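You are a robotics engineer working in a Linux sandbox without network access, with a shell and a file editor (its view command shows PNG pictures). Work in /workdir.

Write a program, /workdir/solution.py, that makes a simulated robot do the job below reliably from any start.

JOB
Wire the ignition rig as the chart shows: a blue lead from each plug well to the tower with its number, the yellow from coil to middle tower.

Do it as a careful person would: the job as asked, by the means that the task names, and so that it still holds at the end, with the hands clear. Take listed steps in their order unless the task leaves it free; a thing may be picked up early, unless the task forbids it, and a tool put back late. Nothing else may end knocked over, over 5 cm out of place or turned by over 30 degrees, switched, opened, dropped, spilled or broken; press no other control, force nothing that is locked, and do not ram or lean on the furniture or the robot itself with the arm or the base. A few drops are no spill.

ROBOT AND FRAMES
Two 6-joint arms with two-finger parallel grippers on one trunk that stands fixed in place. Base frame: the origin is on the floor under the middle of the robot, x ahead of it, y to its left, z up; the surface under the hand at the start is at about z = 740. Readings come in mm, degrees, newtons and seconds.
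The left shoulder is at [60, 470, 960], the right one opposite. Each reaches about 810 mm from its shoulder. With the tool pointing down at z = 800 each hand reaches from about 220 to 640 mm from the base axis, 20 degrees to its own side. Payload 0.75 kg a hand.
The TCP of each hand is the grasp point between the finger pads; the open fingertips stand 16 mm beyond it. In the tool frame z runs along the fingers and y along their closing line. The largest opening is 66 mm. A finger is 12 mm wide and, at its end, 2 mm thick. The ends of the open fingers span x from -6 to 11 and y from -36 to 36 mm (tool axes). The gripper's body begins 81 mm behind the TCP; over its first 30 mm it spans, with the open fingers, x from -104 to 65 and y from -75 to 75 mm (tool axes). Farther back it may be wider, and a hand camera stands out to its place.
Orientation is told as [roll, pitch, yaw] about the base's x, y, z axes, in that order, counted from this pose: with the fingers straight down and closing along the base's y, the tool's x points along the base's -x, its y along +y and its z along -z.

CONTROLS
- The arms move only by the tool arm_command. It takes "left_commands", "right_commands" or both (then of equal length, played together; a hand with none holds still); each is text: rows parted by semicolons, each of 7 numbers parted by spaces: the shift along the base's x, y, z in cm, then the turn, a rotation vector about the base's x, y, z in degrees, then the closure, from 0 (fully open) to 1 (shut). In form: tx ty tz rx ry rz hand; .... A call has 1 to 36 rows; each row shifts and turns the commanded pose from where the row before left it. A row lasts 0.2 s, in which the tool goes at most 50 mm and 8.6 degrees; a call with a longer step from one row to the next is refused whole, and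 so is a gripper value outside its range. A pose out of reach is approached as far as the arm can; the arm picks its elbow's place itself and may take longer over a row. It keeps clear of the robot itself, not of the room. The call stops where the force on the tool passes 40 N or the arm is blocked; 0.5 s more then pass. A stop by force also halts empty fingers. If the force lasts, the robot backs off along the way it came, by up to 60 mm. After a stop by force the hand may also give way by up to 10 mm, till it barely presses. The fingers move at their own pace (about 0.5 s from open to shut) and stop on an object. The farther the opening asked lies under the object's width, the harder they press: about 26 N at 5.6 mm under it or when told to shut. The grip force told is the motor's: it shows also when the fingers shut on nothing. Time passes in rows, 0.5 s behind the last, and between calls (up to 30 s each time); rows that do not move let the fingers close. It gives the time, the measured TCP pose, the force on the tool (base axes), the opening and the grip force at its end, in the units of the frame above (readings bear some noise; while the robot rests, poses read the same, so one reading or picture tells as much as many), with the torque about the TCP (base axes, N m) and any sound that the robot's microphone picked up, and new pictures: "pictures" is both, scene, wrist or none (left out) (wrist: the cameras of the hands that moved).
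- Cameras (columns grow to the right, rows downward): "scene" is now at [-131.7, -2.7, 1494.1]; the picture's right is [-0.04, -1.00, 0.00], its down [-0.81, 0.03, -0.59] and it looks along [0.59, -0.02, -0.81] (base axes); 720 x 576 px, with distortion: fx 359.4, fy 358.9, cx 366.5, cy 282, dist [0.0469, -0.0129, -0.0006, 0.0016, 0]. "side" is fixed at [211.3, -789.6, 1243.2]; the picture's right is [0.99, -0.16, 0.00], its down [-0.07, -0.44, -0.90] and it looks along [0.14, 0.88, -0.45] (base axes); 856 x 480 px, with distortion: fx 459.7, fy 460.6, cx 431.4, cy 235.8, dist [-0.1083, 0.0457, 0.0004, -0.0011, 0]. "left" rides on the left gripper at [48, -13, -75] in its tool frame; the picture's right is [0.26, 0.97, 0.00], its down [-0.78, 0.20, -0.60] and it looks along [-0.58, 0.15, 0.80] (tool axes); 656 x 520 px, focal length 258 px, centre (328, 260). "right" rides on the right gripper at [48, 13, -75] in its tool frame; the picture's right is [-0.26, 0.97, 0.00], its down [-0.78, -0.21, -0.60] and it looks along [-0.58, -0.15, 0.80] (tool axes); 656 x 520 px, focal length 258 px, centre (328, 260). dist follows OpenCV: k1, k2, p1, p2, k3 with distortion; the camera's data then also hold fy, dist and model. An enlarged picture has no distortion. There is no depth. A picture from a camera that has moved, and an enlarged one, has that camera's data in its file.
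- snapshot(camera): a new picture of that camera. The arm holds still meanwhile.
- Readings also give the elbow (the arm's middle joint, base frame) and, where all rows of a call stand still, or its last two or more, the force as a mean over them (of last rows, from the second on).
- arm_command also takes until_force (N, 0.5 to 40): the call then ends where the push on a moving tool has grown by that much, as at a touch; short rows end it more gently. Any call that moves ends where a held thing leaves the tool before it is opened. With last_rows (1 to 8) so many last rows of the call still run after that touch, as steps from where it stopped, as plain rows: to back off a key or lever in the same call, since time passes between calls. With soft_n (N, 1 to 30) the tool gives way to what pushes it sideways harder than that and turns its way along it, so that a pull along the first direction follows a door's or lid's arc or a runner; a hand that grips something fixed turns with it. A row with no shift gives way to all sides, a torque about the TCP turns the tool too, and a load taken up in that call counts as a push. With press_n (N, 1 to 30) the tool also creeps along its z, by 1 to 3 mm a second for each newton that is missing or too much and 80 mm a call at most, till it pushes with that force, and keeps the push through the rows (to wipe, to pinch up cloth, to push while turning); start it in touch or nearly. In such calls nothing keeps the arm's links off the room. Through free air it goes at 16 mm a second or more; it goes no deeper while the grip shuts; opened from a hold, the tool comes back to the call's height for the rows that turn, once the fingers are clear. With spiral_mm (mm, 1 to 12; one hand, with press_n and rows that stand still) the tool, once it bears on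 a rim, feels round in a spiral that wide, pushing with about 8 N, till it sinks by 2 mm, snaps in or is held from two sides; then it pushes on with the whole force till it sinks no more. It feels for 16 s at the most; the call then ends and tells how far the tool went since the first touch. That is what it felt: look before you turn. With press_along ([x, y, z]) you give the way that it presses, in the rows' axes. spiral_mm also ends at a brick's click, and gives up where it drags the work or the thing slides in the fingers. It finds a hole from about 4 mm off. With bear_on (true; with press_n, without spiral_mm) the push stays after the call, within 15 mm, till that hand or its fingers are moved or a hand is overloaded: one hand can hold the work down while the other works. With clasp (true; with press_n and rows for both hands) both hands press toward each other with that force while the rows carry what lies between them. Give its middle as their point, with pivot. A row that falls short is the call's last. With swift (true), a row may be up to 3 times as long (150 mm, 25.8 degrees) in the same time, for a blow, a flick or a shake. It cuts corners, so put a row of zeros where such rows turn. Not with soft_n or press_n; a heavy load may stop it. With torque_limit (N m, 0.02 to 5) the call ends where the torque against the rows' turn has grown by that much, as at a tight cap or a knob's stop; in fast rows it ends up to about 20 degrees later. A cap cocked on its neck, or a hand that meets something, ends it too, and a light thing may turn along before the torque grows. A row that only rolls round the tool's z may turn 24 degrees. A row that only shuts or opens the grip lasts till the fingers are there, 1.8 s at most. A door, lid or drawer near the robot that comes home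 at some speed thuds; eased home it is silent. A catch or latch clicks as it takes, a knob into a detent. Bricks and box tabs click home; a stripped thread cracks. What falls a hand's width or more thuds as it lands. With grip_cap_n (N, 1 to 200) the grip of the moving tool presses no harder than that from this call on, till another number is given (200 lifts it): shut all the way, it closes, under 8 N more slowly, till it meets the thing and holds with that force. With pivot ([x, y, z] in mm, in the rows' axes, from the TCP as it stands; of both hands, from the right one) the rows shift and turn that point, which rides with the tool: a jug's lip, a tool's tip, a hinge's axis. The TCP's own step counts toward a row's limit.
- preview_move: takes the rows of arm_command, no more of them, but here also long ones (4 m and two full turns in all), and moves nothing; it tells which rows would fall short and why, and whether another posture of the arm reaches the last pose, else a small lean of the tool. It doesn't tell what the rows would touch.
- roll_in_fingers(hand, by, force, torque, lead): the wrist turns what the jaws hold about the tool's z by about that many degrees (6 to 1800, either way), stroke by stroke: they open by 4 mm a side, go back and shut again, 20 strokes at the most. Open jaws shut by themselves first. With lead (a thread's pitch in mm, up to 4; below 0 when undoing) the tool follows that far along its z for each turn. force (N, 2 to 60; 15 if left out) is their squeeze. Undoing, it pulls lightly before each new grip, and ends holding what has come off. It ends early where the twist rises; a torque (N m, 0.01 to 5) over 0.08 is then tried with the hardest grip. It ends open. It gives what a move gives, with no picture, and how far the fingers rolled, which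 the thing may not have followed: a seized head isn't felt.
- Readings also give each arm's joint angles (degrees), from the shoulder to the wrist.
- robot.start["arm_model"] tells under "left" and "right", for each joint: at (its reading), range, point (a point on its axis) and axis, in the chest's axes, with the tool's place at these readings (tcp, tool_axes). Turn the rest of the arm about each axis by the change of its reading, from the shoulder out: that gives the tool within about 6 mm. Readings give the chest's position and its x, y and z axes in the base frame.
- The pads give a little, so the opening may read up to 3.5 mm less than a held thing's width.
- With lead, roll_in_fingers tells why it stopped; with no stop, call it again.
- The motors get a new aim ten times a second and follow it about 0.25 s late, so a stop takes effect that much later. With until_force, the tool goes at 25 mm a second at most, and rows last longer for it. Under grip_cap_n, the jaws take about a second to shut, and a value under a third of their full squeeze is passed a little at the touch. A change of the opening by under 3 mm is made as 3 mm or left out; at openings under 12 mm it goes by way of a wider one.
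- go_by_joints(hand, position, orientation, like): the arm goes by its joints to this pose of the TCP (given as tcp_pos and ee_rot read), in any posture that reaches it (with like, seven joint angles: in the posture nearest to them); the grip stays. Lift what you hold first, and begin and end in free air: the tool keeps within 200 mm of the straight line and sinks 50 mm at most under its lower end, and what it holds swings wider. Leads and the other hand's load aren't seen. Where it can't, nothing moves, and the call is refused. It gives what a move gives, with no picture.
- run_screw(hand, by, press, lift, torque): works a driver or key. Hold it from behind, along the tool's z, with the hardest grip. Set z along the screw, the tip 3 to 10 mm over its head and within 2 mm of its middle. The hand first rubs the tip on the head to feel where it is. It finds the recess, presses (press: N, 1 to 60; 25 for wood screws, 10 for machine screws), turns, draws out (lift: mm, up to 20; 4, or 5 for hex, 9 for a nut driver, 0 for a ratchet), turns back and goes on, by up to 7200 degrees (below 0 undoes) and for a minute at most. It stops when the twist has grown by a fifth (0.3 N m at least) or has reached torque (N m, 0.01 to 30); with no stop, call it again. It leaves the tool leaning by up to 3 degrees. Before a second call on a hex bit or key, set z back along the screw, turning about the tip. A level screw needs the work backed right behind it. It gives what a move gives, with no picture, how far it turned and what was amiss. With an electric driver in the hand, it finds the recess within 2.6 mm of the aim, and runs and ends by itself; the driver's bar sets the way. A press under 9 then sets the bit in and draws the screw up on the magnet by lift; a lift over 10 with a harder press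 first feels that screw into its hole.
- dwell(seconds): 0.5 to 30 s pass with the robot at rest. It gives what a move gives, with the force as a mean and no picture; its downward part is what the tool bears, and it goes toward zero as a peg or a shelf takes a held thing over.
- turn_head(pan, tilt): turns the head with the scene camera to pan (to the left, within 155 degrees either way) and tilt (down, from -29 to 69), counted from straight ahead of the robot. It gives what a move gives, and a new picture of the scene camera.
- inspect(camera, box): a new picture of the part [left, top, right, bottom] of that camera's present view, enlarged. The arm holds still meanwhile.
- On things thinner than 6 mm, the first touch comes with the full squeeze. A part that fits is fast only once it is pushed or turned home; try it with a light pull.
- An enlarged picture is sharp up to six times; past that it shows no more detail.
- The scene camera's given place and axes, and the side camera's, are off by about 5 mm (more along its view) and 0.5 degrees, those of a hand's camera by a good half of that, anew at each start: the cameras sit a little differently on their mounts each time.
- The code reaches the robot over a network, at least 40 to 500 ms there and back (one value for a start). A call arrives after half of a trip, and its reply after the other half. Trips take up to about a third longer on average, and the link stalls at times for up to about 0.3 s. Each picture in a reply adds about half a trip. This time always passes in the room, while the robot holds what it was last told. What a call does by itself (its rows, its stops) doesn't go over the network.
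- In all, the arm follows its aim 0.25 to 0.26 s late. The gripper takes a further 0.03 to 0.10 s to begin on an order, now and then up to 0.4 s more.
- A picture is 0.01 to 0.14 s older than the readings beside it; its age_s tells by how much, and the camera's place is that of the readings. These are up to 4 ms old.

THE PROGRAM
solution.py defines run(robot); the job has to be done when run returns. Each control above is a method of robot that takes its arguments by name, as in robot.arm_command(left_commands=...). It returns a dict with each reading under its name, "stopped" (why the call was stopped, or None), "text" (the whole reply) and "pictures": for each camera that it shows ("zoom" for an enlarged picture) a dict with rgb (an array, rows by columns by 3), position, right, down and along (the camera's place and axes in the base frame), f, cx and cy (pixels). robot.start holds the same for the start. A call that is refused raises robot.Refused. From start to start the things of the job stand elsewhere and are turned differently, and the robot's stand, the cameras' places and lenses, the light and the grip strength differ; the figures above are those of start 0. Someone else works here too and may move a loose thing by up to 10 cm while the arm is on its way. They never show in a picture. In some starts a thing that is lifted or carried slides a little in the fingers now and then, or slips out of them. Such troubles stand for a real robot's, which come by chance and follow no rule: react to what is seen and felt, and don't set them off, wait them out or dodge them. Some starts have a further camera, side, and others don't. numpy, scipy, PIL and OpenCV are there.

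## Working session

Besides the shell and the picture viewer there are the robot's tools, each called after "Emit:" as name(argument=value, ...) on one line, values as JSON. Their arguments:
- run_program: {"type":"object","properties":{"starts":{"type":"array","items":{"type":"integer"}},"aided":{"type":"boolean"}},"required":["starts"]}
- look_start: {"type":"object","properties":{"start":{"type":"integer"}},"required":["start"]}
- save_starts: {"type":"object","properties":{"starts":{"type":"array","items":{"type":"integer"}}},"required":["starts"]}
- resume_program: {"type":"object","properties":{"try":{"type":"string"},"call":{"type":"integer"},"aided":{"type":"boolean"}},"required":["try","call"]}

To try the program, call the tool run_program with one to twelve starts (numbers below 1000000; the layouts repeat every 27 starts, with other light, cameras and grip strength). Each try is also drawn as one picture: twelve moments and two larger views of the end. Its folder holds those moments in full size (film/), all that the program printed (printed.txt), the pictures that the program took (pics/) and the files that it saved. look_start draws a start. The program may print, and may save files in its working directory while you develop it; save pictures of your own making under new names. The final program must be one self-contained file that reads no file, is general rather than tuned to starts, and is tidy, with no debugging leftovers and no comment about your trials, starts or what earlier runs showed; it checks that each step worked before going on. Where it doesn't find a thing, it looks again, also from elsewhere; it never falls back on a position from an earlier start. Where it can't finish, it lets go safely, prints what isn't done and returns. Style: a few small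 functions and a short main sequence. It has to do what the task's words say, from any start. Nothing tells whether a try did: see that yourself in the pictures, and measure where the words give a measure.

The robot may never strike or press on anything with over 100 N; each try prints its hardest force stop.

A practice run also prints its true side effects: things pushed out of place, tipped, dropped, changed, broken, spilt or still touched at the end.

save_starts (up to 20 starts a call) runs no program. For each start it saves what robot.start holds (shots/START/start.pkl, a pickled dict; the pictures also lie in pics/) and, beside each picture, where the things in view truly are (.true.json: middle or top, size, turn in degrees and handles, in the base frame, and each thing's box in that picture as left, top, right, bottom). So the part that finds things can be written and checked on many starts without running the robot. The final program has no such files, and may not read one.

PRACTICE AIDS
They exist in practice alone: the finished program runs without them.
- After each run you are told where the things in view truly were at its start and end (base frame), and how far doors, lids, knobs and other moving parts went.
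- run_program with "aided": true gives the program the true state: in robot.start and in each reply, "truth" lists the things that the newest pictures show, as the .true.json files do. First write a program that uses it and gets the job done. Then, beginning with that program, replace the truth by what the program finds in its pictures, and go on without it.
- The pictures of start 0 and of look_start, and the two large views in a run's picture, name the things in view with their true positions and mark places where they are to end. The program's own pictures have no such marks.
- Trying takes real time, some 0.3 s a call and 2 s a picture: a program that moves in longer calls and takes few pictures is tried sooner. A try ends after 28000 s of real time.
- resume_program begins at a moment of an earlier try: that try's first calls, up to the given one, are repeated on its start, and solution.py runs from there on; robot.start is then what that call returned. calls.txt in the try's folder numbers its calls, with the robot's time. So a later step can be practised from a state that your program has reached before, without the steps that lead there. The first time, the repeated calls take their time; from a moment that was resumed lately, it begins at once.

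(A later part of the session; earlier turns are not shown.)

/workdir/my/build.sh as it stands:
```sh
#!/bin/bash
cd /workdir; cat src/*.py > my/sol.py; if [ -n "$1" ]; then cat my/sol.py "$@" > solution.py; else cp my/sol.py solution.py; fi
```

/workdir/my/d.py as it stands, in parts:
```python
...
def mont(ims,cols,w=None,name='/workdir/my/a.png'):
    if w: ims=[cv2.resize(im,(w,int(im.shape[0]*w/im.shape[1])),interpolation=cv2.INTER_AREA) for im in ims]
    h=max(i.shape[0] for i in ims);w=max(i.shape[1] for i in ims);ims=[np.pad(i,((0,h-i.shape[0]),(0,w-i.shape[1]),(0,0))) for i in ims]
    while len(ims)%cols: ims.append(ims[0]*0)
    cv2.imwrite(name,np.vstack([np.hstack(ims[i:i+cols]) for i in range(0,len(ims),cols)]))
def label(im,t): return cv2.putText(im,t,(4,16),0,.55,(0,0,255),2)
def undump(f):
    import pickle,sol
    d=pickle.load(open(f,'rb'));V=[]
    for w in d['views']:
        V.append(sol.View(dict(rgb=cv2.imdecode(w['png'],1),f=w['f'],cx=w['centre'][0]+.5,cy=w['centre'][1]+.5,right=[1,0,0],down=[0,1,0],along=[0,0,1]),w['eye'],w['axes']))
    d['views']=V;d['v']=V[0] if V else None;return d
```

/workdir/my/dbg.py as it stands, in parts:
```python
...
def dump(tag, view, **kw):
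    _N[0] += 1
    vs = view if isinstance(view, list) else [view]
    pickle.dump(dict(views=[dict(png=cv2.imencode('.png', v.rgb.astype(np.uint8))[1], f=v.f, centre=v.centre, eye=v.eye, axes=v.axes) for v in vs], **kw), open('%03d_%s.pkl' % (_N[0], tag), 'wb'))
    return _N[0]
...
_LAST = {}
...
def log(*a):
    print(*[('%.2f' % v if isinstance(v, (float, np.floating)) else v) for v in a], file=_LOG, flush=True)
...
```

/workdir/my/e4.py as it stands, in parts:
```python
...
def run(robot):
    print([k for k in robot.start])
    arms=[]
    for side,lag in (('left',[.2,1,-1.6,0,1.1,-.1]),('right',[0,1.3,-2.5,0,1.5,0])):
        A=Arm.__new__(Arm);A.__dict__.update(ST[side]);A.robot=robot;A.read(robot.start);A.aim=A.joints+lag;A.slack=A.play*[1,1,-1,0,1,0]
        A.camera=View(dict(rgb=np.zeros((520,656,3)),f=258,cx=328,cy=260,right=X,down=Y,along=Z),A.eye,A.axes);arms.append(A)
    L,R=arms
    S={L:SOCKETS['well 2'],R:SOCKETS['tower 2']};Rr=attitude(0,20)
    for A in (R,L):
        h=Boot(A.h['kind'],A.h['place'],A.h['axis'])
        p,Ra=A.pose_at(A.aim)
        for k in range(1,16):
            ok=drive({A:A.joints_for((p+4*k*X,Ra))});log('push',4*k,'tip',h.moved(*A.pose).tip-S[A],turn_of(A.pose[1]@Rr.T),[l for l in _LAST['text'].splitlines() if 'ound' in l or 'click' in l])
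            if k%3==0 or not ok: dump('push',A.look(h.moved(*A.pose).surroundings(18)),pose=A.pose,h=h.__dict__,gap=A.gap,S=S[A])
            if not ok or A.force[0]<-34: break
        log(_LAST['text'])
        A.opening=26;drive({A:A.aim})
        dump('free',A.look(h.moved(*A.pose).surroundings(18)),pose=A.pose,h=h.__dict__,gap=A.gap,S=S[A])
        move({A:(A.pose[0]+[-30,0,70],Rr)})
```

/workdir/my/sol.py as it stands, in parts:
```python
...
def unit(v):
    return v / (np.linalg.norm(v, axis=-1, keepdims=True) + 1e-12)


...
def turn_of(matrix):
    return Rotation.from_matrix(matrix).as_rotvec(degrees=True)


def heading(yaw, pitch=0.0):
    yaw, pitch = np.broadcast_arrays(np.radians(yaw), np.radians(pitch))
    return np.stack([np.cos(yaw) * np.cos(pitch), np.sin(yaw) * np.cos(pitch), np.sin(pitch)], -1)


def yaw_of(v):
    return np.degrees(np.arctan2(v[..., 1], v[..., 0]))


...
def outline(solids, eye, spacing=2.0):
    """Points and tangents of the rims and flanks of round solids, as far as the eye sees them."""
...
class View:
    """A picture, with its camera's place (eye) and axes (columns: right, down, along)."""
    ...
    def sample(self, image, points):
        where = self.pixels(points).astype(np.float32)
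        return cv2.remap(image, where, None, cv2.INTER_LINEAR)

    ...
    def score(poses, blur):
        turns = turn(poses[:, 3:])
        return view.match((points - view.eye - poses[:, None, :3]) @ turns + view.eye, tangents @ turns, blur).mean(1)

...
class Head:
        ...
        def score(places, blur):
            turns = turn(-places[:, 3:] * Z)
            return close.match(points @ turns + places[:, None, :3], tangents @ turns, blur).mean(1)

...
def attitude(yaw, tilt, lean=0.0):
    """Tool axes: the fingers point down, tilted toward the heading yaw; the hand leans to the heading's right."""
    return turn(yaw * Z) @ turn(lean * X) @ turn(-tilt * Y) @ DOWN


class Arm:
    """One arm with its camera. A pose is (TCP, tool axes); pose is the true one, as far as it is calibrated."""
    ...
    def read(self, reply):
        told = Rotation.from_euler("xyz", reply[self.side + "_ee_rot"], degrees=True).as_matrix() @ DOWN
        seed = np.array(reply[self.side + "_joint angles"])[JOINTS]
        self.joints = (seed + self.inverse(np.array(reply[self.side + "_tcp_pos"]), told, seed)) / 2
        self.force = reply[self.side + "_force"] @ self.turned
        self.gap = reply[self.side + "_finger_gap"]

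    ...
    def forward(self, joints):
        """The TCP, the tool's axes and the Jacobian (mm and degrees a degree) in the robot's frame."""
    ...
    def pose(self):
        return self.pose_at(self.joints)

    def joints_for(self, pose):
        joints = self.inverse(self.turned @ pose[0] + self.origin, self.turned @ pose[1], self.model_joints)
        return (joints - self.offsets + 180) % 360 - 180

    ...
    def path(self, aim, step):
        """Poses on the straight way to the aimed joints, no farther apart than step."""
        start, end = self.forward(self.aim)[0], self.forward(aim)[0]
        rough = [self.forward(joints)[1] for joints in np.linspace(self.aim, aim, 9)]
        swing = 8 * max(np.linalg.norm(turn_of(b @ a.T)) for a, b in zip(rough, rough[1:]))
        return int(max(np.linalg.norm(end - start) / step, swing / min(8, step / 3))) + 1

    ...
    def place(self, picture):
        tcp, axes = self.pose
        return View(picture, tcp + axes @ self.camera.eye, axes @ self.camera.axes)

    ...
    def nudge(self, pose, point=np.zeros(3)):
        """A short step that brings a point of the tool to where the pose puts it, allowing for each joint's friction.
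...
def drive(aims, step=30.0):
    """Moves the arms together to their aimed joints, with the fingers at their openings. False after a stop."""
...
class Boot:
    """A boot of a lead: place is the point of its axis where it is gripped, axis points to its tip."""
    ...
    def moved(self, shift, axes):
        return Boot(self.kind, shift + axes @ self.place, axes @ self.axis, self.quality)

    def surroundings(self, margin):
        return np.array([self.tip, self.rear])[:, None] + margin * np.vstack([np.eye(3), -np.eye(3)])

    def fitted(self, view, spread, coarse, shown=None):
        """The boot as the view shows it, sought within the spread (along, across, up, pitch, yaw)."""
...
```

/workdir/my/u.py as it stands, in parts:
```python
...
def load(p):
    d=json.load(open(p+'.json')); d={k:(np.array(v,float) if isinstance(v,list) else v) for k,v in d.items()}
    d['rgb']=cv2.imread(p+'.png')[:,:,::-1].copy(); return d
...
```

View /workdir/my/a.png

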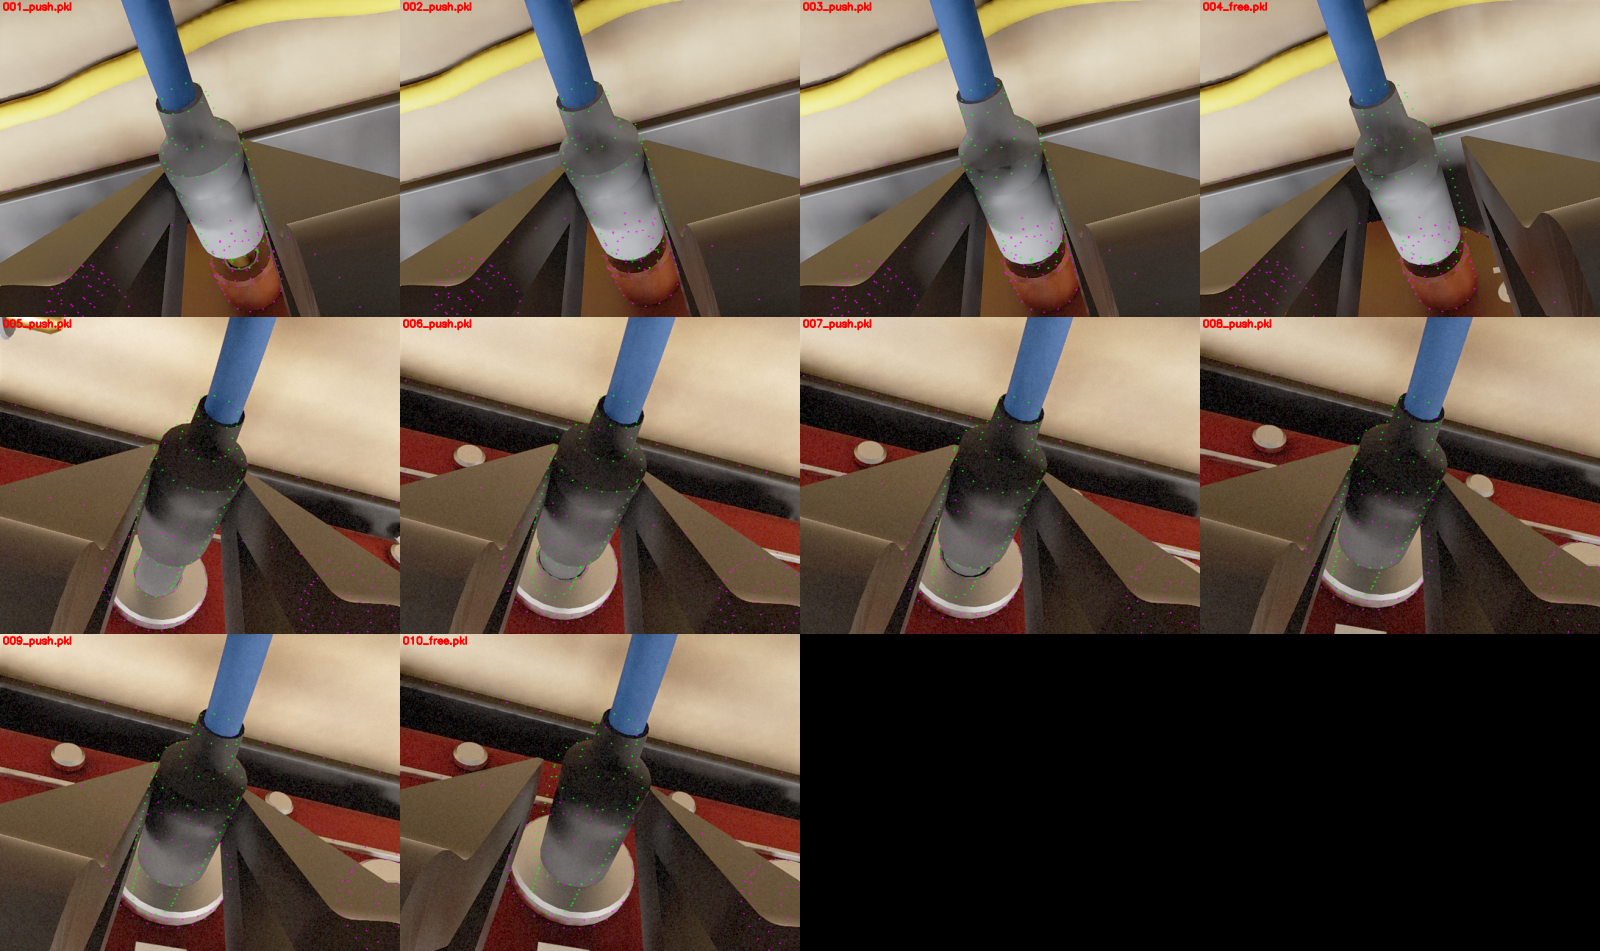

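```bash
cd /workdir
cat >> my/dbg.py <<'E'
_ARMS = {}
_REC = open('rec.pkl', 'wb')
_trace0 = trace
def trace(aims, reply):
    _trace0(aims, reply)
    for A in aims: _ARMS[A.side] = A
    st = {s: {k: (v.__dict__ if isinstance(v, Boot) else v) for k, v in A.__dict__.items() if k not in ('robot', 'camera')} | dict(eye=A.camera.eye, axes=A.camera.axes) for s, A in _ARMS.items()}
    pickle.dump(dict(reply={k: v for k, v in reply.items() if k not in ('pictures', 'text', 'truth')}, st=st, moved=[A.side for A in aims]), _REC); _REC.flush()
def revive(robot, st):
    arms = []
    for side in ('left', 'right'):
        A = Arm.__new__(Arm); A.__dict__.update(st[side]); A.robot = robot
        for k, v in st[side].items():
            if isinstance(v, dict) and 'kind' in v: setattr(A, k, Boot(v['kind'], v['place'], v['axis'], v['quality']))
        A.camera = View(dict(rgb=np.zeros((520, 656, 3)), f=258, cx=328, cy=260, right=X, down=Y, along=Z), A.eye, A.axes); arms.append(A); _ARMS[side] = A
    return arms
E
python3 - <<'E'
import sys,re,pickle;sys.path.insert(0,'my')
from sol import *
np.set_printoptions(precision=2,suppress=True)
st=pickle.load(open('runs/010_start3/state.pkl','rb'))
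for side in('left','right'):
    A=Arm.__new__(Arm);A.__dict__.update(st[side]);M=[];Fv=[]
    for l in open('runs/011_start3/log.txt'):
        if l.startswith('   .') and l.split()[2]==side[0] and 'stopped' not in l and 'gap 25' not in l:
            p,lag,F=[np.array(x.split(),float) for x in re.findall(r'\[([^\]]*)\]',l)[:3]]
            J=A.forward(A.joints_for((p,attitude(0,20))))[2].copy();J[:3]*=180/np.pi/1000
            tau=J[:3].T@F;M.append(lag);Fv.append(tau)
    M=np.array(M);Fv=np.array(Fv)
    print(side,[ '%.2f (r %.2f, span %.1f)'%(-np.polyfit(M[:,j],Fv[:,j],1)[0],np.corrcoef(M[:,j],Fv[:,j])[0,1],np.ptp(M[:,j])) for j in range(6)])
E
```

```text
left ['2.59 (r -0.96, span 1.0)', '2.85 (r -0.77, span 0.8)', '4.63 (r -0.99, span 1.5)', '0.92 (r -0.95, span 1.6)', '3.58 (r -0.98, span 1.4)', '0.00 (r -0.12, span 0.9)']
right ['3.08 (r -0.98, span 1.1)', '4.72 (r -0.96, span 0.5)', '5.32 (r -0.92, span 1.0)', '1.08 (r -0.98, span 1.2)', '2.89 (r -0.99, span 1.6)', '0.00 (r -0.93, span 0.6)']
```

```bash
cd /workdir && python3 - <<'E'
s=open('my/e4.py').read()
a=s.index("        p,Ra=A.pose_at");b=s.index("        A.opening=26")
s=s[:a]+'''        K=np.array([3,5,5,1.1,3,.5])
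        for x in (-2,2,5):
            A.nudge((S[A]+x*X-Rr@h.tip,Rr),h.tip);log('enter',x,'tip',h.moved(*A.pose).tip-S[A])
            if x<0: lag0=A.aim-A.joints
        for f in range(4,33,4):
            J=A.forward(A.joints+A.offsets)[2];J[:3]+=np.radians(np.cross(J[3:].T,A.pose[1]@h.tip))
            ok=drive({A:A.joints+lag0+np.degrees(J[0])/1000*f/K});log('push',f,'tip',h.moved(*A.pose).tip-S[A],turn_of(A.pose[1]@Rr.T))
            if not ok or _LAST.get('heard'): break
        drive({A:A.joints+lag0-A.slack});log('rest','tip',h.moved(*A.pose).tip-S[A])
'''+s[b:]
s=s.replace("    print([k for k in robot.start])\n","")
open('my/e4.py','w').write(s)
E
my/build.sh my/dbg.py my/e4.py
```

```text
(no output)
```

Emit:
resume_program(try="010_start3", call=91, aided=true)

```text
start 3: the program crashed; ended at 93 s after 3 calls; force stops 0; side effects: ign lead3 a is still touched; ign lead3 b is still touched; picture: runs/012_start3/film.png
truly, at the start (base frame, mm): ignition lead middle [234.0, -16.0, 745.0]; plug boot middle [232.0, 239.0, 749.0], turned -176.0 degrees; tower boot middle [236.0, -265.0, 748.0], turned 0.0 degrees; ignition lead middle [290.0, 10.0, 745.0]; plug boot middle [288.0, 265.0, 749.0], turned -176.0 degrees; tower boot middle [291.0, -239.0, 748.0], turned 0.0 degrees; ignition lead middle [336.0, -2.0, 745.0]; plug boot middle [337.0, 253.0, 749.0], turned -176.0 degrees; tower boot middle [335.0, -251.0, 748.0], turned -1.0 degrees; ignition lead middle [386.0, -31.0, 745.0]; plug boot middle [387.0, 224.0, 749.0], turned -177.0 degrees; tower boot middle [384.0, -280.0, 748.0], turned -1.0 degrees; coil lead middle [460.0, -93.0, 745.0]; tower boot middle [454.0, 76.0, 748.0], turned 2.0 degrees; tower boot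 middle [466.0, -263.0, 748.0], turned -178.0 degrees; flange nut middle [385.0, 380.0, 746.0], turned -90.0 degrees
truly, at the end (base frame, mm): ignition lead middle [233.0, -16.0, 745.0]; plug boot middle [232.0, 239.0, 749.0], turned -180.0 degrees; tower boot middle [236.0, -265.0, 748.0], turned 0.0 degrees; ignition lead middle [259.0, 13.0, 745.0]; plug boot middle [290.0, 263.0, 749.0], turned -13.0 degrees; tower boot middle [290.0, -231.0, 748.0], turned -164.0 degrees; ignition lead middle [276.0, 12.0, 745.0]; plug boot middle [336.0, 250.0, 749.0], turned -28.0 degrees; tower boot middle [324.0, -224.0, 749.0], turned -154.0 degrees; ignition lead middle [341.0, 25.0, 779.0]; plug boot middle [457.0, 151.0, 802.0], turned 143.0 degrees; tower boot middle [468.0, -99.0, 792.0], turned 41.0 degrees; coil lead middle [460.0, -93.0, 745.0]; tower boot middle [454.0, 76.0, 748.0], turned 2.0 degrees; tower boot middle [466.0, -263.0, 748.0], turned -178.0 degrees; flange nut middle [455.0, 380.0, 746.0], turned -90.0 degrees
Traceback (most recent call last):
  File "solution.py", line 537, in run
    J=A.forward(A.joints+A.offsets)[2];J[:3]+=np.radians(np.cross(J[3:].T,A.pose[1]@h.tip))
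                                       ^^^^^^^^^^^^^^^^^^^^^^^^^^^^^^^^^^^^^^^^^^^^^^^^^^^^
ValueError: operands could not be broadcast together with shapes (3,6) (6,3) (3,6)
```

```bash
cd /workdir && cat runs/012_start3/log.txt | cut -c1-200 | awk '/^   /{if(l)print l;l=$0;next}{print l,$0;l=""}'; cat >> my/d.py <<'E'
def recs(run):
    import pickle
    f=open(run+'/rec.pkl','rb');out=[]
    while True:
        try: out.append(pickle.load(f))
        except EOFError: return out
E
python3 - <<'E'
import sys,re,pickle;sys.path.insert(0,'my')
from sol import *
from d import *
Rs=recs('runs/012_start3')
for side in('left','right'):
    M=[];Fv=[]
    for r in Rs:
        if side in r['moved'] and not r['reply']['stopped']:
            A=Arm.__new__(Arm);A.__dict__.update(r['st'][side])
            J=A.forward(A.joints)[2].copy();J[:3]*=180/np.pi/1000
            Fv.append(J.T@np.r_[r['reply'][side+'_force'],r['reply'][side+'_wrist_torque']]);M.append(A.aim-A.joints)
    M=np.array(M);Fv=np.array(Fv)
    print(side,[ '%.2f (r %.2f, span %.1f)'%(-np.polyfit(M[:,j],Fv[:,j],1)[0],np.corrcoef(M[:,j],Fv[:,j])[0,1],np.ptp(M[:,j])) for j in range(6)])
E
```

```text
   . 91.7 r [-37.   24.6  63.7] lag [-0.   1.3 -2.6  0.1  1.2 -0.2] F [-2.9 -3.6  0.6] gap 15.50  enter -2 tip [-1.1 -1.6 -0.4]
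   . 92.5 r [-33.7  24.8  64.1] lag [ 0.1  1.5 -2.9  0.2  1.8  0. ] F [-4.2 -5.6  1.3] gap 15.50  enter 2 tip [ 2.1 -1.   0. ]
   . 93.3 r [-31.9  27.5  64.1] lag [-0.1  1.3 -2.5 -0.1  1.3  0.1] F [-5.8 -5.   1.8] gap 15.50  enter 5 tip [ 4.   1.4 -0.1]Traceback (most recent call last):
  File "<stdin>", line 13, in <module>
IndexError: too many indices for array: array is 1-dimensional, but 2 were indexed
```

```bash
cd /workdir && sed -i 's/A.pose\[1\]@h.tip))$/A.pose[1]@h.tip)).T/' my/e4.py && my/build.sh my/dbg.py my/e4.py; cat > my/t10.py <<'E'
import sys,re,pickle;sys.path.insert(0,'my')
from sol import *
from d import *
Rs=recs(sys.argv[1])
for side in('left','right'):
    M=[];Fv=[]
    for r in Rs:
        if side in r['moved'] and not r['reply']['stopped']:
            A=Arm.__new__(Arm);A.__dict__.update(r['st'][side])
            J=A.forward(A.joints)[2].copy();J[:3]*=180/np.pi/1000
            Fv.append(J.T@np.r_[r['reply'][side+'_force'],r['reply'][side+'_wrist_torque']]);M.append(A.aim-A.joints)
    M=np.array(M);Fv=np.array(Fv)
    print(side,[ '%.2f (r %.2f, span %.1f)'%(-np.polyfit(M[:,j],Fv[:,j],1)[0],np.corrcoef(M[:,j],Fv[:,j])[0,1],np.ptp(M[:,j])) for j in range(6)])
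E
```

```text
(no output)
```

Emit:
resume_program(try="010_start3", call=91, aided=true)

```text
start 3: the program ran to its end; ended at 108 s after 21 calls; force stops 0; side effects: none; picture: runs/013_start3/film.png
truly, at the start (base frame, mm): ignition lead middle [234.0, -16.0, 745.0]; plug boot middle [232.0, 239.0, 749.0], turned -176.0 degrees; tower boot middle [236.0, -265.0, 748.0], turned 0.0 degrees; ignition lead middle [290.0, 10.0, 745.0]; plug boot middle [288.0, 265.0, 749.0], turned -176.0 degrees; tower boot middle [291.0, -239.0, 748.0], turned 0.0 degrees; ignition lead middle [336.0, -2.0, 745.0]; plug boot middle [337.0, 253.0, 749.0], turned -176.0 degrees; tower boot middle [335.0, -251.0, 748.0], turned -1.0 degrees; ignition lead middle [386.0, -31.0, 745.0]; plug boot middle [387.0, 224.0, 749.0], turned -177.0 degrees; tower boot middle [384.0, -280.0, 748.0], turned -1.0 degrees; coil lead middle [460.0, -93.0, 745.0]; tower boot middle [454.0, 76.0, 748.0], turned 2.0 degrees; tower boot middle [466.0, -263.0, 748.0], turned -178.0 degrees; flange nut middle [385.0, 380.0, 746.0], turned -90.0 degrees
truly, at the end (base frame, mm): ignition lead middle [233.0, -16.0, 745.0]; plug boot middle [232.0, 239.0, 749.0], turned -180.0 degrees; tower boot middle [236.0, -265.0, 748.0], turned 0.0 degrees; ignition lead middle [259.0, 13.0, 745.0]; plug boot middle [290.0, 263.0, 749.0], turned -13.0 degrees; tower boot middle [290.0, -231.0, 748.0], turned -164.0 degrees; ignition lead middle [276.0, 12.0, 745.0]; plug boot middle [336.0, 250.0, 749.0], turned -28.0 degrees; tower boot middle [324.0, -224.0, 749.0], turned -154.0 degrees; ignition lead middle [347.0, 23.0, 759.0]; plug boot middle [428.0, 218.0, 750.0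], turned -48.0 degrees; tower boot middle [480.0, -99.0, 792.0], turned 99.0 degrees; coil lead middle [460.0, -93.0, 745.0]; tower boot middle [454.0, 76.0, 748.0], turned 2.0 degrees; tower boot middle [466.0, -263.0, 748.0], turned -178.0 degrees; flange nut middle [455.0, 380.0, 746.0], turned -90.0 degrees
```

```bash
cd /workdir && cat runs/013_start3/log.txt | cut -c1-200 | awk '/^   /{if(l)print l;l=$0;next}{print l,$0;l=""}' | sed 's/^.*lag/lag/'; python3 my/t10.py runs/013_start3
```

```text
lag [-0.   1.3 -2.6  0.1  1.2 -0.3] F [-2.9 -3.6  0.6] gap 15.50  enter -2 tip [-1.1 -1.6 -0.4]
lag [ 0.1  1.5 -3.   0.2  1.8 -0.1] F [-4.1 -5.6  1.2] gap 15.50  enter 2 tip [ 2.2 -1.1  0. ]
lag [-0.1  1.3 -2.5  0.   1.3 -0.1] F [-6.  -5.2  2.2] gap 15.50  enter 5 tip [ 4.1  1.3 -0.1]
lag [-0.4  1.1 -2.6 -0.5  1.1 -0. ] F [-7.7 -6.3  2.2] gap 15.50  push 4 tip [ 5.1  1.2 -0.4] [-0.1  0.3 -0. ]
lag [-0.9  1.  -2.7 -0.9  0.9  0.4] F [-11.9  -5.9   0.3] gap 15.50  push 8 tip [ 6.3  1.3 -0.2] [-0.3  0.2  0.4]
lag [-1.2  0.8 -2.8 -1.3  0.9  0.3] F [-11.2  -2.3  -0.2] gap 15.50  push 12 tip [ 9.3  1.  -0.5] [-0.3  0.1  0.7]
lag [-1.8  0.8 -3.1 -1.8  0.7  0.7] F [-18.6  -4.9   0.8] gap 15.50  push 16 tip [11.5  1.  -0.3] [-0.4 -0.   1.4]
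lag [-2.3  0.6 -3.1 -2.3  0.6  0.4] F [-21.8  -4.7  -0.9] gap 15.50  push 20 tip [13.8  1.3 -0.2] [-0.4 -0.1  1.8]
lag [-2.8  0.5 -3.3 -2.8  0.4  0.6] F [-25.6  -4.   -0.5] gap 15.50 {'heard': 'snap'} push 24 tip [16.1  1.6 -0.2] [-0.5 -0.1  2.2]
lag [ 0.1  0.3 -2.2 -0.   1.3 -0.2] F [-2.8 -1.2  5.2] gap 15.50  rest tip [16.4  1.4 -0.1]
lag [ 0.3  0.3 -2.2 -0.1  1.3  0.6] F [-0.2  0.3 -0.1] gap 25.60 
lag [ 0.4 -1.  -1.1 -0.3  1.5  0.9] F [ 5.2  5.7 -2.3] gap 25.60 
lag [-0.3  1.1 -1.6  0.4  0.8 -0.6] F [-4.6  4.2  0.2] gap 17.50  enter -2 tip [-2.9 -0.8  1.3]
lag [-0.2  1.2 -1.4  0.1  0.5 -0.1] F [-4.3  4.3  1.3] gap 17.50  enter 2 tip [ 1.7 -0.4  0.7]
lag [-0.3  1.1 -1.4 -0.2  0.3  0. ] F [-2.6  1.7  1.1] gap 17.50  enter 5 tip [ 5.1 -0.6  0.1]
lag [-0.6  1.  -1.8 -0.1  0.8 -0. ] F [-5.4  2.6 -1.1] gap 17.50  push 4 tip [ 5.7 -0.6  0. ] [-0.   0.  -0.5]
lag [-0.1  0.  -1.3 -0.1  0.6  0.1] F [-0.6  1.3  1.4] gap 17.50  rest tip [ 5.2 -0.7 -0.7]
lag [-0.1  0.  -1.3 -0.1  0.6  0.1] F [0.3 0.2 0.9] gap 25.60 
left ['0.98 (r -0.53, span 0.6)', '-0.21 (r 0.34, span 2.8)', '2.17 (r -0.88, span 1.7)', '-0.31 (r 0.32, span 0.6)', '-0.38 (r 0.09, span 0.6)', '0.08 (r -0.92, span 0.8)']
right ['2.61 (r -0.97, span 3.2)', '-0.13 (r 0.05, span 2.5)', '4.23 (r -0.87, span 2.1)', '1.02 (r -0.98, span 3.0)', '2.61 (r -0.80, span 1.5)', '0.10 (r -0.64, span 1.1)']
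```

```bash
cd /workdir
ls runs/011_start3/film; python3 - <<'E'
import cv2,glob
f=sorted(glob.glob('runs/011_start3/film/*'))[-1];im=cv2.imread(f);print(im.shape)
cv2.imwrite('my/a.png',cv2.resize(im[170:370,280:580],None,fx=3.5,fy=3.5,interpolation=cv2.INTER_CUBIC))
E
```

```text
00_0s.png
01_12s.png
02_26s.png
03_40s.png
04_51s.png
05_62s.png
06_67s.png
07_78s.png
08_89s.png
09_96s.png
10_106s.png
11_115s.png
(400, 640, 3)
```

View /workdir/my/a.png

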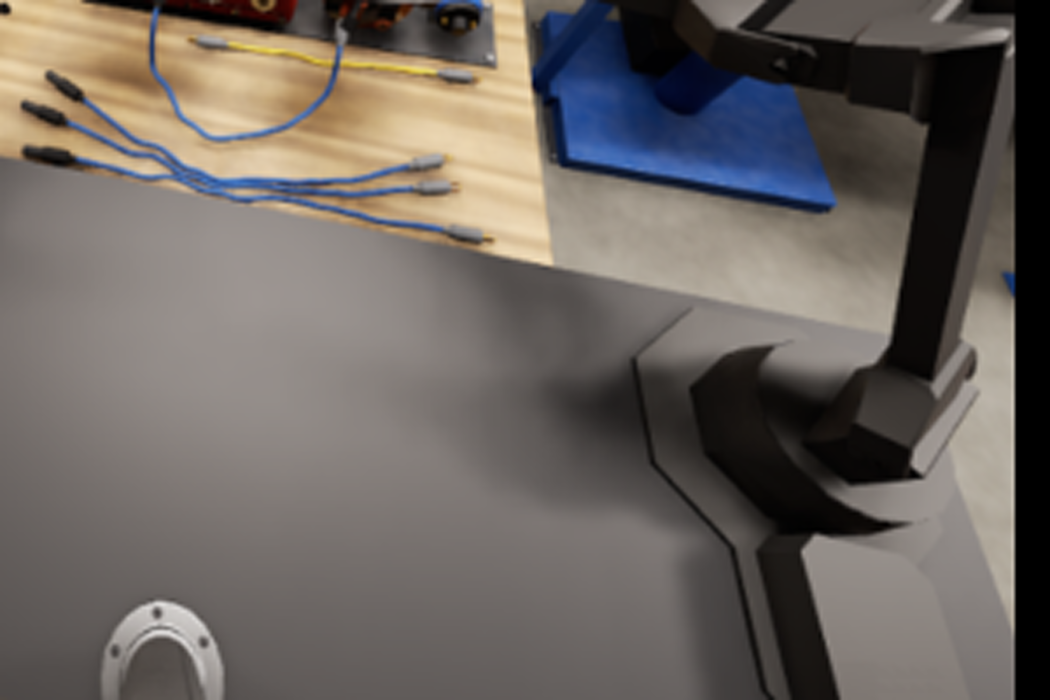

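```bash
cd /workdir
cat > src/50_survey.py <<'E'
# ---------------------------------------------------------------- finding the leads

BENCH = np.stack(np.meshgrid(np.arange(-330, 40, 2.0), np.arange(-260, 560, 2.0), [6.0], indexing="ij"), -1)[:, :, 0]
LENGTHS = {"blue": 450.0, "yellow": 288.0}


def colours(view):
    """For each pixel, how far (0 to 1) it is blue, yellow, colourless and dark, judged against the bench's wood."""
    logs = np.log(cv2.GaussianBlur(view.rgb, (0, 0), 0.8) + 12)
    wood = view.sample(logs, BENCH[40:150, 30:370]).reshape(-1, 3)
    wood = wood[wood[:, 0] > wood[:, 2] + 0.1]
    wood = np.median(wood, 0) if len(wood) else np.log([210, 180, 140])
    (r, g, b), warmth = cv2.split(logs), max(wood[0] - wood[2], 0.25)

    def ramp(values, low, high):
        return np.clip((values - low) / (high - low), 0, 1).astype(np.float32)

    blue = ramp(b - r, 0.25, 0.55)
    return {"blue": blue, "yellow": ramp(2 * g - b - r - wood @ (-1, 2, -1), 0.2, 0.45),
            "plain": ramp((r - b) / warmth, 0.7, 0.4) - blue, "dark": ramp(g - wood[1], -0.75, -1.05)}


def on_bench(chart, points):
    """Reads a chart of the bench at the points."""
    where = ((points[..., 1::-1] - BENCH[0, 0, 1::-1]) / 2).astype(np.float32)
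    return cv2.remap(chart, where, None, cv2.INTER_LINEAR)


def stencil(yaw, along, across):
    """A filter that averages a chart over a patch of a boot's surroundings."""
    offsets = 2.0 * np.stack(np.meshgrid(*[np.arange(-25, 26)] * 2, [0], indexing="ij"), -1)[:, :, 0]
    s, t = offsets @ heading(yaw), np.abs(offsets @ heading(yaw + 90))
    patch = (along[0] <= s) & (s <= along[1]) & (across[0] <= t) & (t <= across[1])
    return np.float32(patch / patch.sum())


def find_boots(view, masks, charts):
    """The boots that lie on the bench: colourless bodies with a cable behind them, and a boot's outline."""
    yaws, scores = range(0, 360, 10), []
    cable = cv2.dilate(np.maximum(charts["blue"], charts["yellow"]), np.ones((3, 3)))
    for yaw in yaws:
        body = cv2.filter2D(charts["plain"], -1, 0.7 * stencil(yaw, (-12, 18), (0, 6)) + 0.3 * stencil(yaw, (-22, -12), (0, 3)))
        beside = cv2.filter2D(charts["plain"], -1, stencil(yaw, (-24, 20), (12, 17)))
        scores.append(body ** 2 * (1 - 0.7 * beside) * cv2.filter2D(cable, -1, stencil(yaw, (-44, -25), (0, 2))))
    best, found = np.max(scores, 0), []
    for _ in range(16):
        i, j = np.unravel_index(best.argmax(), best.shape)
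        if best[i, j] < 0.15:
            break
        rough = best[i, j]  # DEBUG
        axis = heading(yaws[np.argmax([score[i, j] for score in scores])])
        best[np.linalg.norm(BENCH - BENCH[i, j], axis=-1) < 14] = 0
        kind = "black" if view.sample(masks["dark"], (BENCH[i, j] + np.arange(-8, 16)[:, None] * axis)[None]).mean() > 0.5 else "gray"
        boot = Boot(kind, BENCH[i, j] + 3 * unit(view.eye - BENCH[i, j]), axis).fitted(view, [3, 2, 0.3, 2, 7], 3)
        behind = (boot.rear - np.arange(2, 16)[:, None] * boot.axis)[None]
        boot.colour = max(LENGTHS, key=lambda colour: view.sample(masks[colour], behind).mean())
        log('  cand', kind, boot.colour, boot.place, '%.0f' % yaw_of(boot.axis), rough, boot.quality)  # DEBUG
        if boot.quality > 0.17:
            found.append(boot)
    return found


def follow_cable(chart, boot, length):
    """Smooth courses of that length from the boot along the charted colour, and what speaks against each."""
    count = int(length / 12)
    step, bends = length / count, np.array([-30, -20, -12, -6, 0, 6, 12, 20, 30])
    courses, yaws, costs = boot.rear[None, None], yaw_of(-boot.axis)[None], np.zeros(1)
    for _ in range(count):
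        parents = np.repeat(np.arange(len(yaws)), len(bends))
        yaws, costs = (yaws[:, None] + bends).ravel(), (costs[:, None] + (bends / 30) ** 2).ravel()
        points = courses[parents, -1:] + heading(yaws)[:, None] * step * np.array([[1 / 3], [2 / 3], [1]])
        costs = costs + 1 - on_bench(chart, points).mean(1)
        order = np.argsort(costs)
        cells = np.round(points[order, -1, :2] / 3) @ (1, 1e3) + np.round(yaws[order] / 12) * 1e6
        keep = order[np.sort(np.unique(cells, return_index=True)[1])[:1500]]
        courses, yaws, costs = np.hstack([courses[parents[keep]], points[keep, -1:]]), yaws[keep], costs[keep]
    return courses, costs


class Survey:
    """What lies on the bench, as the views show it."""

    def __init__(self, views):
        self.charts, self.boots, found = {}, [], []
        for view in views:
            masks = colours(view)
            charts = {name: view.sample(mask, BENCH) for name, mask in masks.items()}
            found += find_boots(view, masks, charts)
            self.charts = {name: np.maximum(chart, self.charts.get(name, 0)) for name, chart in charts.items()}
        for boot in sorted(found, key=lambda boot: -boot.quality):
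            if all(np.linalg.norm(boot.place - other.place) > 13 for other in self.boots):
                self.boots.append(boot)

    def ends(self, colour, kind):
        return [boot for boot in self.boots if (boot.colour, boot.kind) == (colour, kind)]

    def doubts(self, boot, others):
        """What speaks against each of the other boots being on the same cable as this one."""
        courses, costs = follow_cable(self.charts[boot.colour], boot, LENGTHS[boot.colour])
        ways = unit(courses[:, -1] - courses[:, -2])
        return [np.min(costs + np.linalg.norm((courses[:, -1] - other.rear)[:, :2], axis=1) / 5 + 4 * (1 - ways @ other.axis))
                for other in others]


E
my/build.sh; cat > my/t11.py <<'E'
import sys;sys.path.insert(0,'my')
from d import *
import sol
from sol import *
import glob,time
sol.log=lambda *a:print(*[('%.2f' % v if isinstance(v, (float, np.floating)) else v) for v in a]) if '-v' in sys.argv else None
def ortho(views,S=None,courses=()):
    G=np.stack(np.meshgrid(np.arange(60,-330,-1.),np.arange(560,-260,-1.),[6.],indexing='ij'),-1)[:,:,0]
    im=np.zeros(G.shape,np.float32)
    for v in views:
        o=v.sample(v.rgb,G);im=np.where(o.sum(2,keepdims=True)>0,o,im)
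    im=im[:,:,::-1].astype(np.uint8).copy();f=lambda p:(int(560-p[1]),int(60-p[0]))
    for b in S.boots if S else ():
        cv2.arrowedLine(im,f(b.rear),f(b.tip),(0,0,255) if b.kind=='black' else (0,255,0) if b.colour=='blue' else (255,0,255),1);cv2.putText(im,'%.2f'%b.quality,f(b.tip),0,.4,(255,255,255))
    for c in courses:
        for p in c: cv2.circle(im,f(p),1,(255,255,255),-1)
    return im
if __name__=='__main__':
  ims=[]
  for f in [a for a in sys.argv[1:] if a[0]!='-']:
    d=undump(f)
    if '/007_' in f:
        for v in d['views']: v.eye=v.eye+4*Z
    t=time.time();S=Survey(d['views']);t1=time.time()
    B=sorted(S.ends('blue','black'),key=lambda b:b.place[0]);Gr=sorted(S.ends('blue','gray'),key=lambda b:b.place[0])
    print(f,len(B),len(Gr),len(S.ends('yellow','gray')),np.array([S.doubts(b,Gr) for b in B]).round(1).tolist(),'%.1f %.1f'%(t1-t,time.time()-t1))
    ims.append(label(ortho(d['views'],S),f[5:]))
    if '-m' in sys.argv: ims.append(cv2.resize((np.dstack([S.charts['blue']+S.charts['plain']*.5,S.charts['yellow']+S.charts['plain']*(.5-.4*S.charts['dark']),S.charts['yellow']+S.charts['plain']*.5]).clip(0,1)*255).astype(np.uint8)[::-1,::-1],None,fx=2,fy=2))
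  mont(ims,2)
E
python3 my/t11.py -v -m runs/007_start[148]/001_survey.pkl
```

```text
  cand gray blue [-187.  -240.9    8.3] -179 1.00 0.10
  cand gray blue [ -55.  -160.4    8.2] -93 0.98 0.15
  cand gray blue [-169.3 -167.2    8.4] -89 0.95 0.21
  cand gray blue [-249.  -123.4    8.6] -87 0.95 0.20
  cand gray blue [-175.4   -5.6    8.5] -78 0.92 0.16
  cand black yellow [  8.1 120.2   8.2] 95 0.91 0.11
  cand gray yellow [ 5.9 64.5  8.1] -87 0.70 0.10
  cand black yellow [ 12.1 108.5   8.2] 118 0.67 0.09
  cand black blue [  6.9 130.9   8.2] 98 0.59 0.10
  cand black blue [20.2 60.5  8.2] -37 0.51 0.09
  cand gray blue [-181.4   11.9    8.6] 115 0.49 0.11
  cand gray blue [-185.  -240.6    8.3] 173 0.48 0.09
  cand gray blue [ -58.7 -147.7    8.2] -86 0.45 0.12
  cand gray blue [-173.6  -12.3    8.4] 104 0.45 0.17
  cand black yellow [ 6.3 51.3  8.1] -91 0.45 0.06
  cand black yellow [27.4 48.5  8.1] -61 0.42 0.11
  cand black blue [-181.6  483.5    8.3] 73 1.00 0.20
  cand gray yellow [-72.3 167.6   8.3] 135 0.99 0.20
  cand black blue [-270.5  366.6    8.6] 92 0.95 0.21
  cand black blue [-38.9 328.3   8.3] 96 0.85 0.16
  cand black blue [-13.  290.1   8.2] 54 0.75 0.28
  cand black blue [-270.6  366.6    8.7] 92 0.61 0.21
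  cand black blue [-181.7  483.4    8.3] 73 0.59 0.20
  cand black blue [-38.9 328.1   8.2] 96 0.53 0.16
  cand black blue [-12.6 290.4   7.7] 55 0.45 0.26
  cand black blue [ -3.3 272.6   8.3] -46 0.42 0.09
  cand gray blue [-62.4 157.1   8.3] -46 0.39 0.13
  cand black blue [-18.  283.2   8.2] 54 0.34 0.15
  cand black blue [-276.4  391.6    8.5] 82 0.32 0.14
  cand black blue [ -4.3 289.7   8.5] 37 0.32 0.10
  cand black blue [-271.7  342.7    8.6] 82 0.31 0.10
  cand black blue [-34.2 304.2   8.3] 82 0.26 0.10
runs/007_start1/001_survey.pkl 3 3 1 [[2.7, 19.0, 19.0], [30.3, 21.9, 35.4], [12.8, 26.0, 1.3]] 3.9 0.4
  cand gray blue [-129.5  -92.4    8.4] -94 0.99 0.18
  cand gray yellow [-46.2 -19.2   8.4] -84 0.98 0.14
  cand gray blue [-204.3 -167.6    8.3] -90 0.98 0.19
  cand gray blue [-246.4  -49.8    8.6] -94 0.98 0.19
  cand gray blue [-167.2 -177.1    8.6] -90 0.97 0.16
  cand gray blue [  23.7 -239.9    8.2] -5 0.68 0.16
  cand gray blue [  37.3 -240.3    8. ] -1 0.61 0.16
  cand gray blue [ -56.6 -240.8    8.2] 178 0.60 0.14
  cand gray blue [-129.6  -79.7    8.5] -80 0.48 0.09
  cand black blue [ -79.8 -260.1    8.4] 180 0.41 0.12
  cand gray blue [-168.5 -166.     8.3] -77 0.41 0.14
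  cand black blue [ -49.4 -249.6    8.1] -161 0.38 0.06
  cand gray blue [ -68.9 -240.7    8.3] 171 0.37 0.12
  cand gray blue [-205.5 -156.3    8.5] -76 0.37 0.12
  cand gray yellow [-50.3  -6.1   8.3] -75 0.36 0.10
  cand gray blue [-245.7  -37.9    8.8] -82 0.36 0.08
  cand black blue [-198.8  437.7    8.4] 79 1.00 0.28
  cand gray yellow [-52.6 310.1   8.4] 83 0.97 0.13
  cand black blue [-89.5 397.    8.3] 78 0.97 0.18
  cand black blue [-175.   313.6    8.5] 84 0.96 0.16
  cand black blue [-211.5  354.6    8.6] -88 0.95 0.14
  cand black blue [-211.3  324.2    8.6] 87 0.90 0.20
  cand black blue [-220.8  321.1    8.7] 89 0.82 0.16
  cand black blue [-205.9  436.7    8.4] 78 0.54 0.16
  cand black blue [-171.6  313.2    8.3] 90 0.51 0.22
  cand black blue [-210.6  356.2    8.4] -110 0.48 0.13
  cand black blue [-78.3 408.6   8.3] 79 0.45 0.12
  cand black blue [-91.  395.9   8.4] 78 0.44 0.17
  cand gray blue [-48.7 297.6   8.5] 88 0.43 0.13
  cand black blue [-173.7  338.1    8.5] 95 0.40 0.14
  cand black blue [-195.6  460.8    8.5] 84 0.31 0.14
  cand black blue [-217.2  300.8    8.5] 74 0.31 0.13
runs/007_start4/001_survey.pkl 4 3 0 [[26.5, 1.7, 18.5], [8.3, 28.9, 21.2], [27.3, 5.7, 21.1], [21.1, 24.1, 4.0]] 3.9 0.5
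  cand gray yellow [-40.3 -86.7   8.3] -86 0.98 0.18
  cand gray blue [-190.7 -185.1    8.3] -88 0.98 0.20
  cand gray blue [ -73.9 -145.5    8.3] -90 0.97 0.19
  cand gray blue [-122.1 -120.8    8.5] -92 0.97 0.18
  cand gray blue [  24.6 -240.3    8. ] -5 0.86 0.14
  cand gray blue [-261.4 -139.3    8.7] -92 0.80 0.16
  cand gray blue [ -52.9 -240.7    8.2] 180 0.71 0.12
  cand gray blue [  19.7 -242.9    8.2] 162 0.58 0.10
  cand gray blue [-122.7 -109.5    8.4] -77 0.41 0.12
  cand gray blue [ -74.5 -133.5    8.3] -77 0.40 0.12
  cand gray blue [-41.5 -74.5   8.3] -73 0.39 0.11
  cand gray blue [ -65.  -241.9    8.3] 168 0.38 0.10
  cand gray blue [-292.7  164.     8.7] 167 0.38 0.03
  cand gray blue [-192.2 -173.4    8.5] -76 0.38 0.13
  cand gray blue [-254.2 -126.9    8.7] -95 0.37 0.13
  cand gray blue [ -36.1 -245.5    8.1] 96 0.36 0.08
  cand black blue [-245.7  350.8    8.6] 81 0.99 0.19
  cand black blue [-204.3  305.3    8.5] 84 0.96 0.16
  cand black blue [-104.   369.4    8.3] 81 0.95 0.18
  cand black blue [-53.2 344.5   8.3] 82 0.92 0.16
  cand gray yellow [-87.2 238.    8.5] 116 0.92 0.13
  cand black blue [-245.9  350.3    8.7] 82 0.64 0.18
  cand black blue [-104.3  369.2    8.4] 81 0.63 0.18
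  cand black blue [-55.3 343.9   8.3] 88 0.61 0.15
  cand black blue [-204.3  305.     8.4] 85 0.58 0.16
  cand gray blue [-292.7  115.1    8.8] 168 0.47 0.04
  cand gray blue [-83.8 222.1   8.3] -45 0.44 0.09
  cand gray blue [-81.5 254.4   8.5] 61 0.39 0.08
  cand black blue [-203.7  329.8    8.6] 91 0.38 0.14
  cand black blue [-243.1  374.7    8.4] 89 0.36 0.14
  cand black blue [-54.8 320.5   8.4] 74 0.32 0.10
  cand black blue [-51.3 368.5   8.4] 90 0.32 0.15
runs/007_start8/001_survey.pkl 2 3 1 [[18.6, 22.9, 32.6], [22.0, 4.0, 13.3]] 3.7 0.3
```

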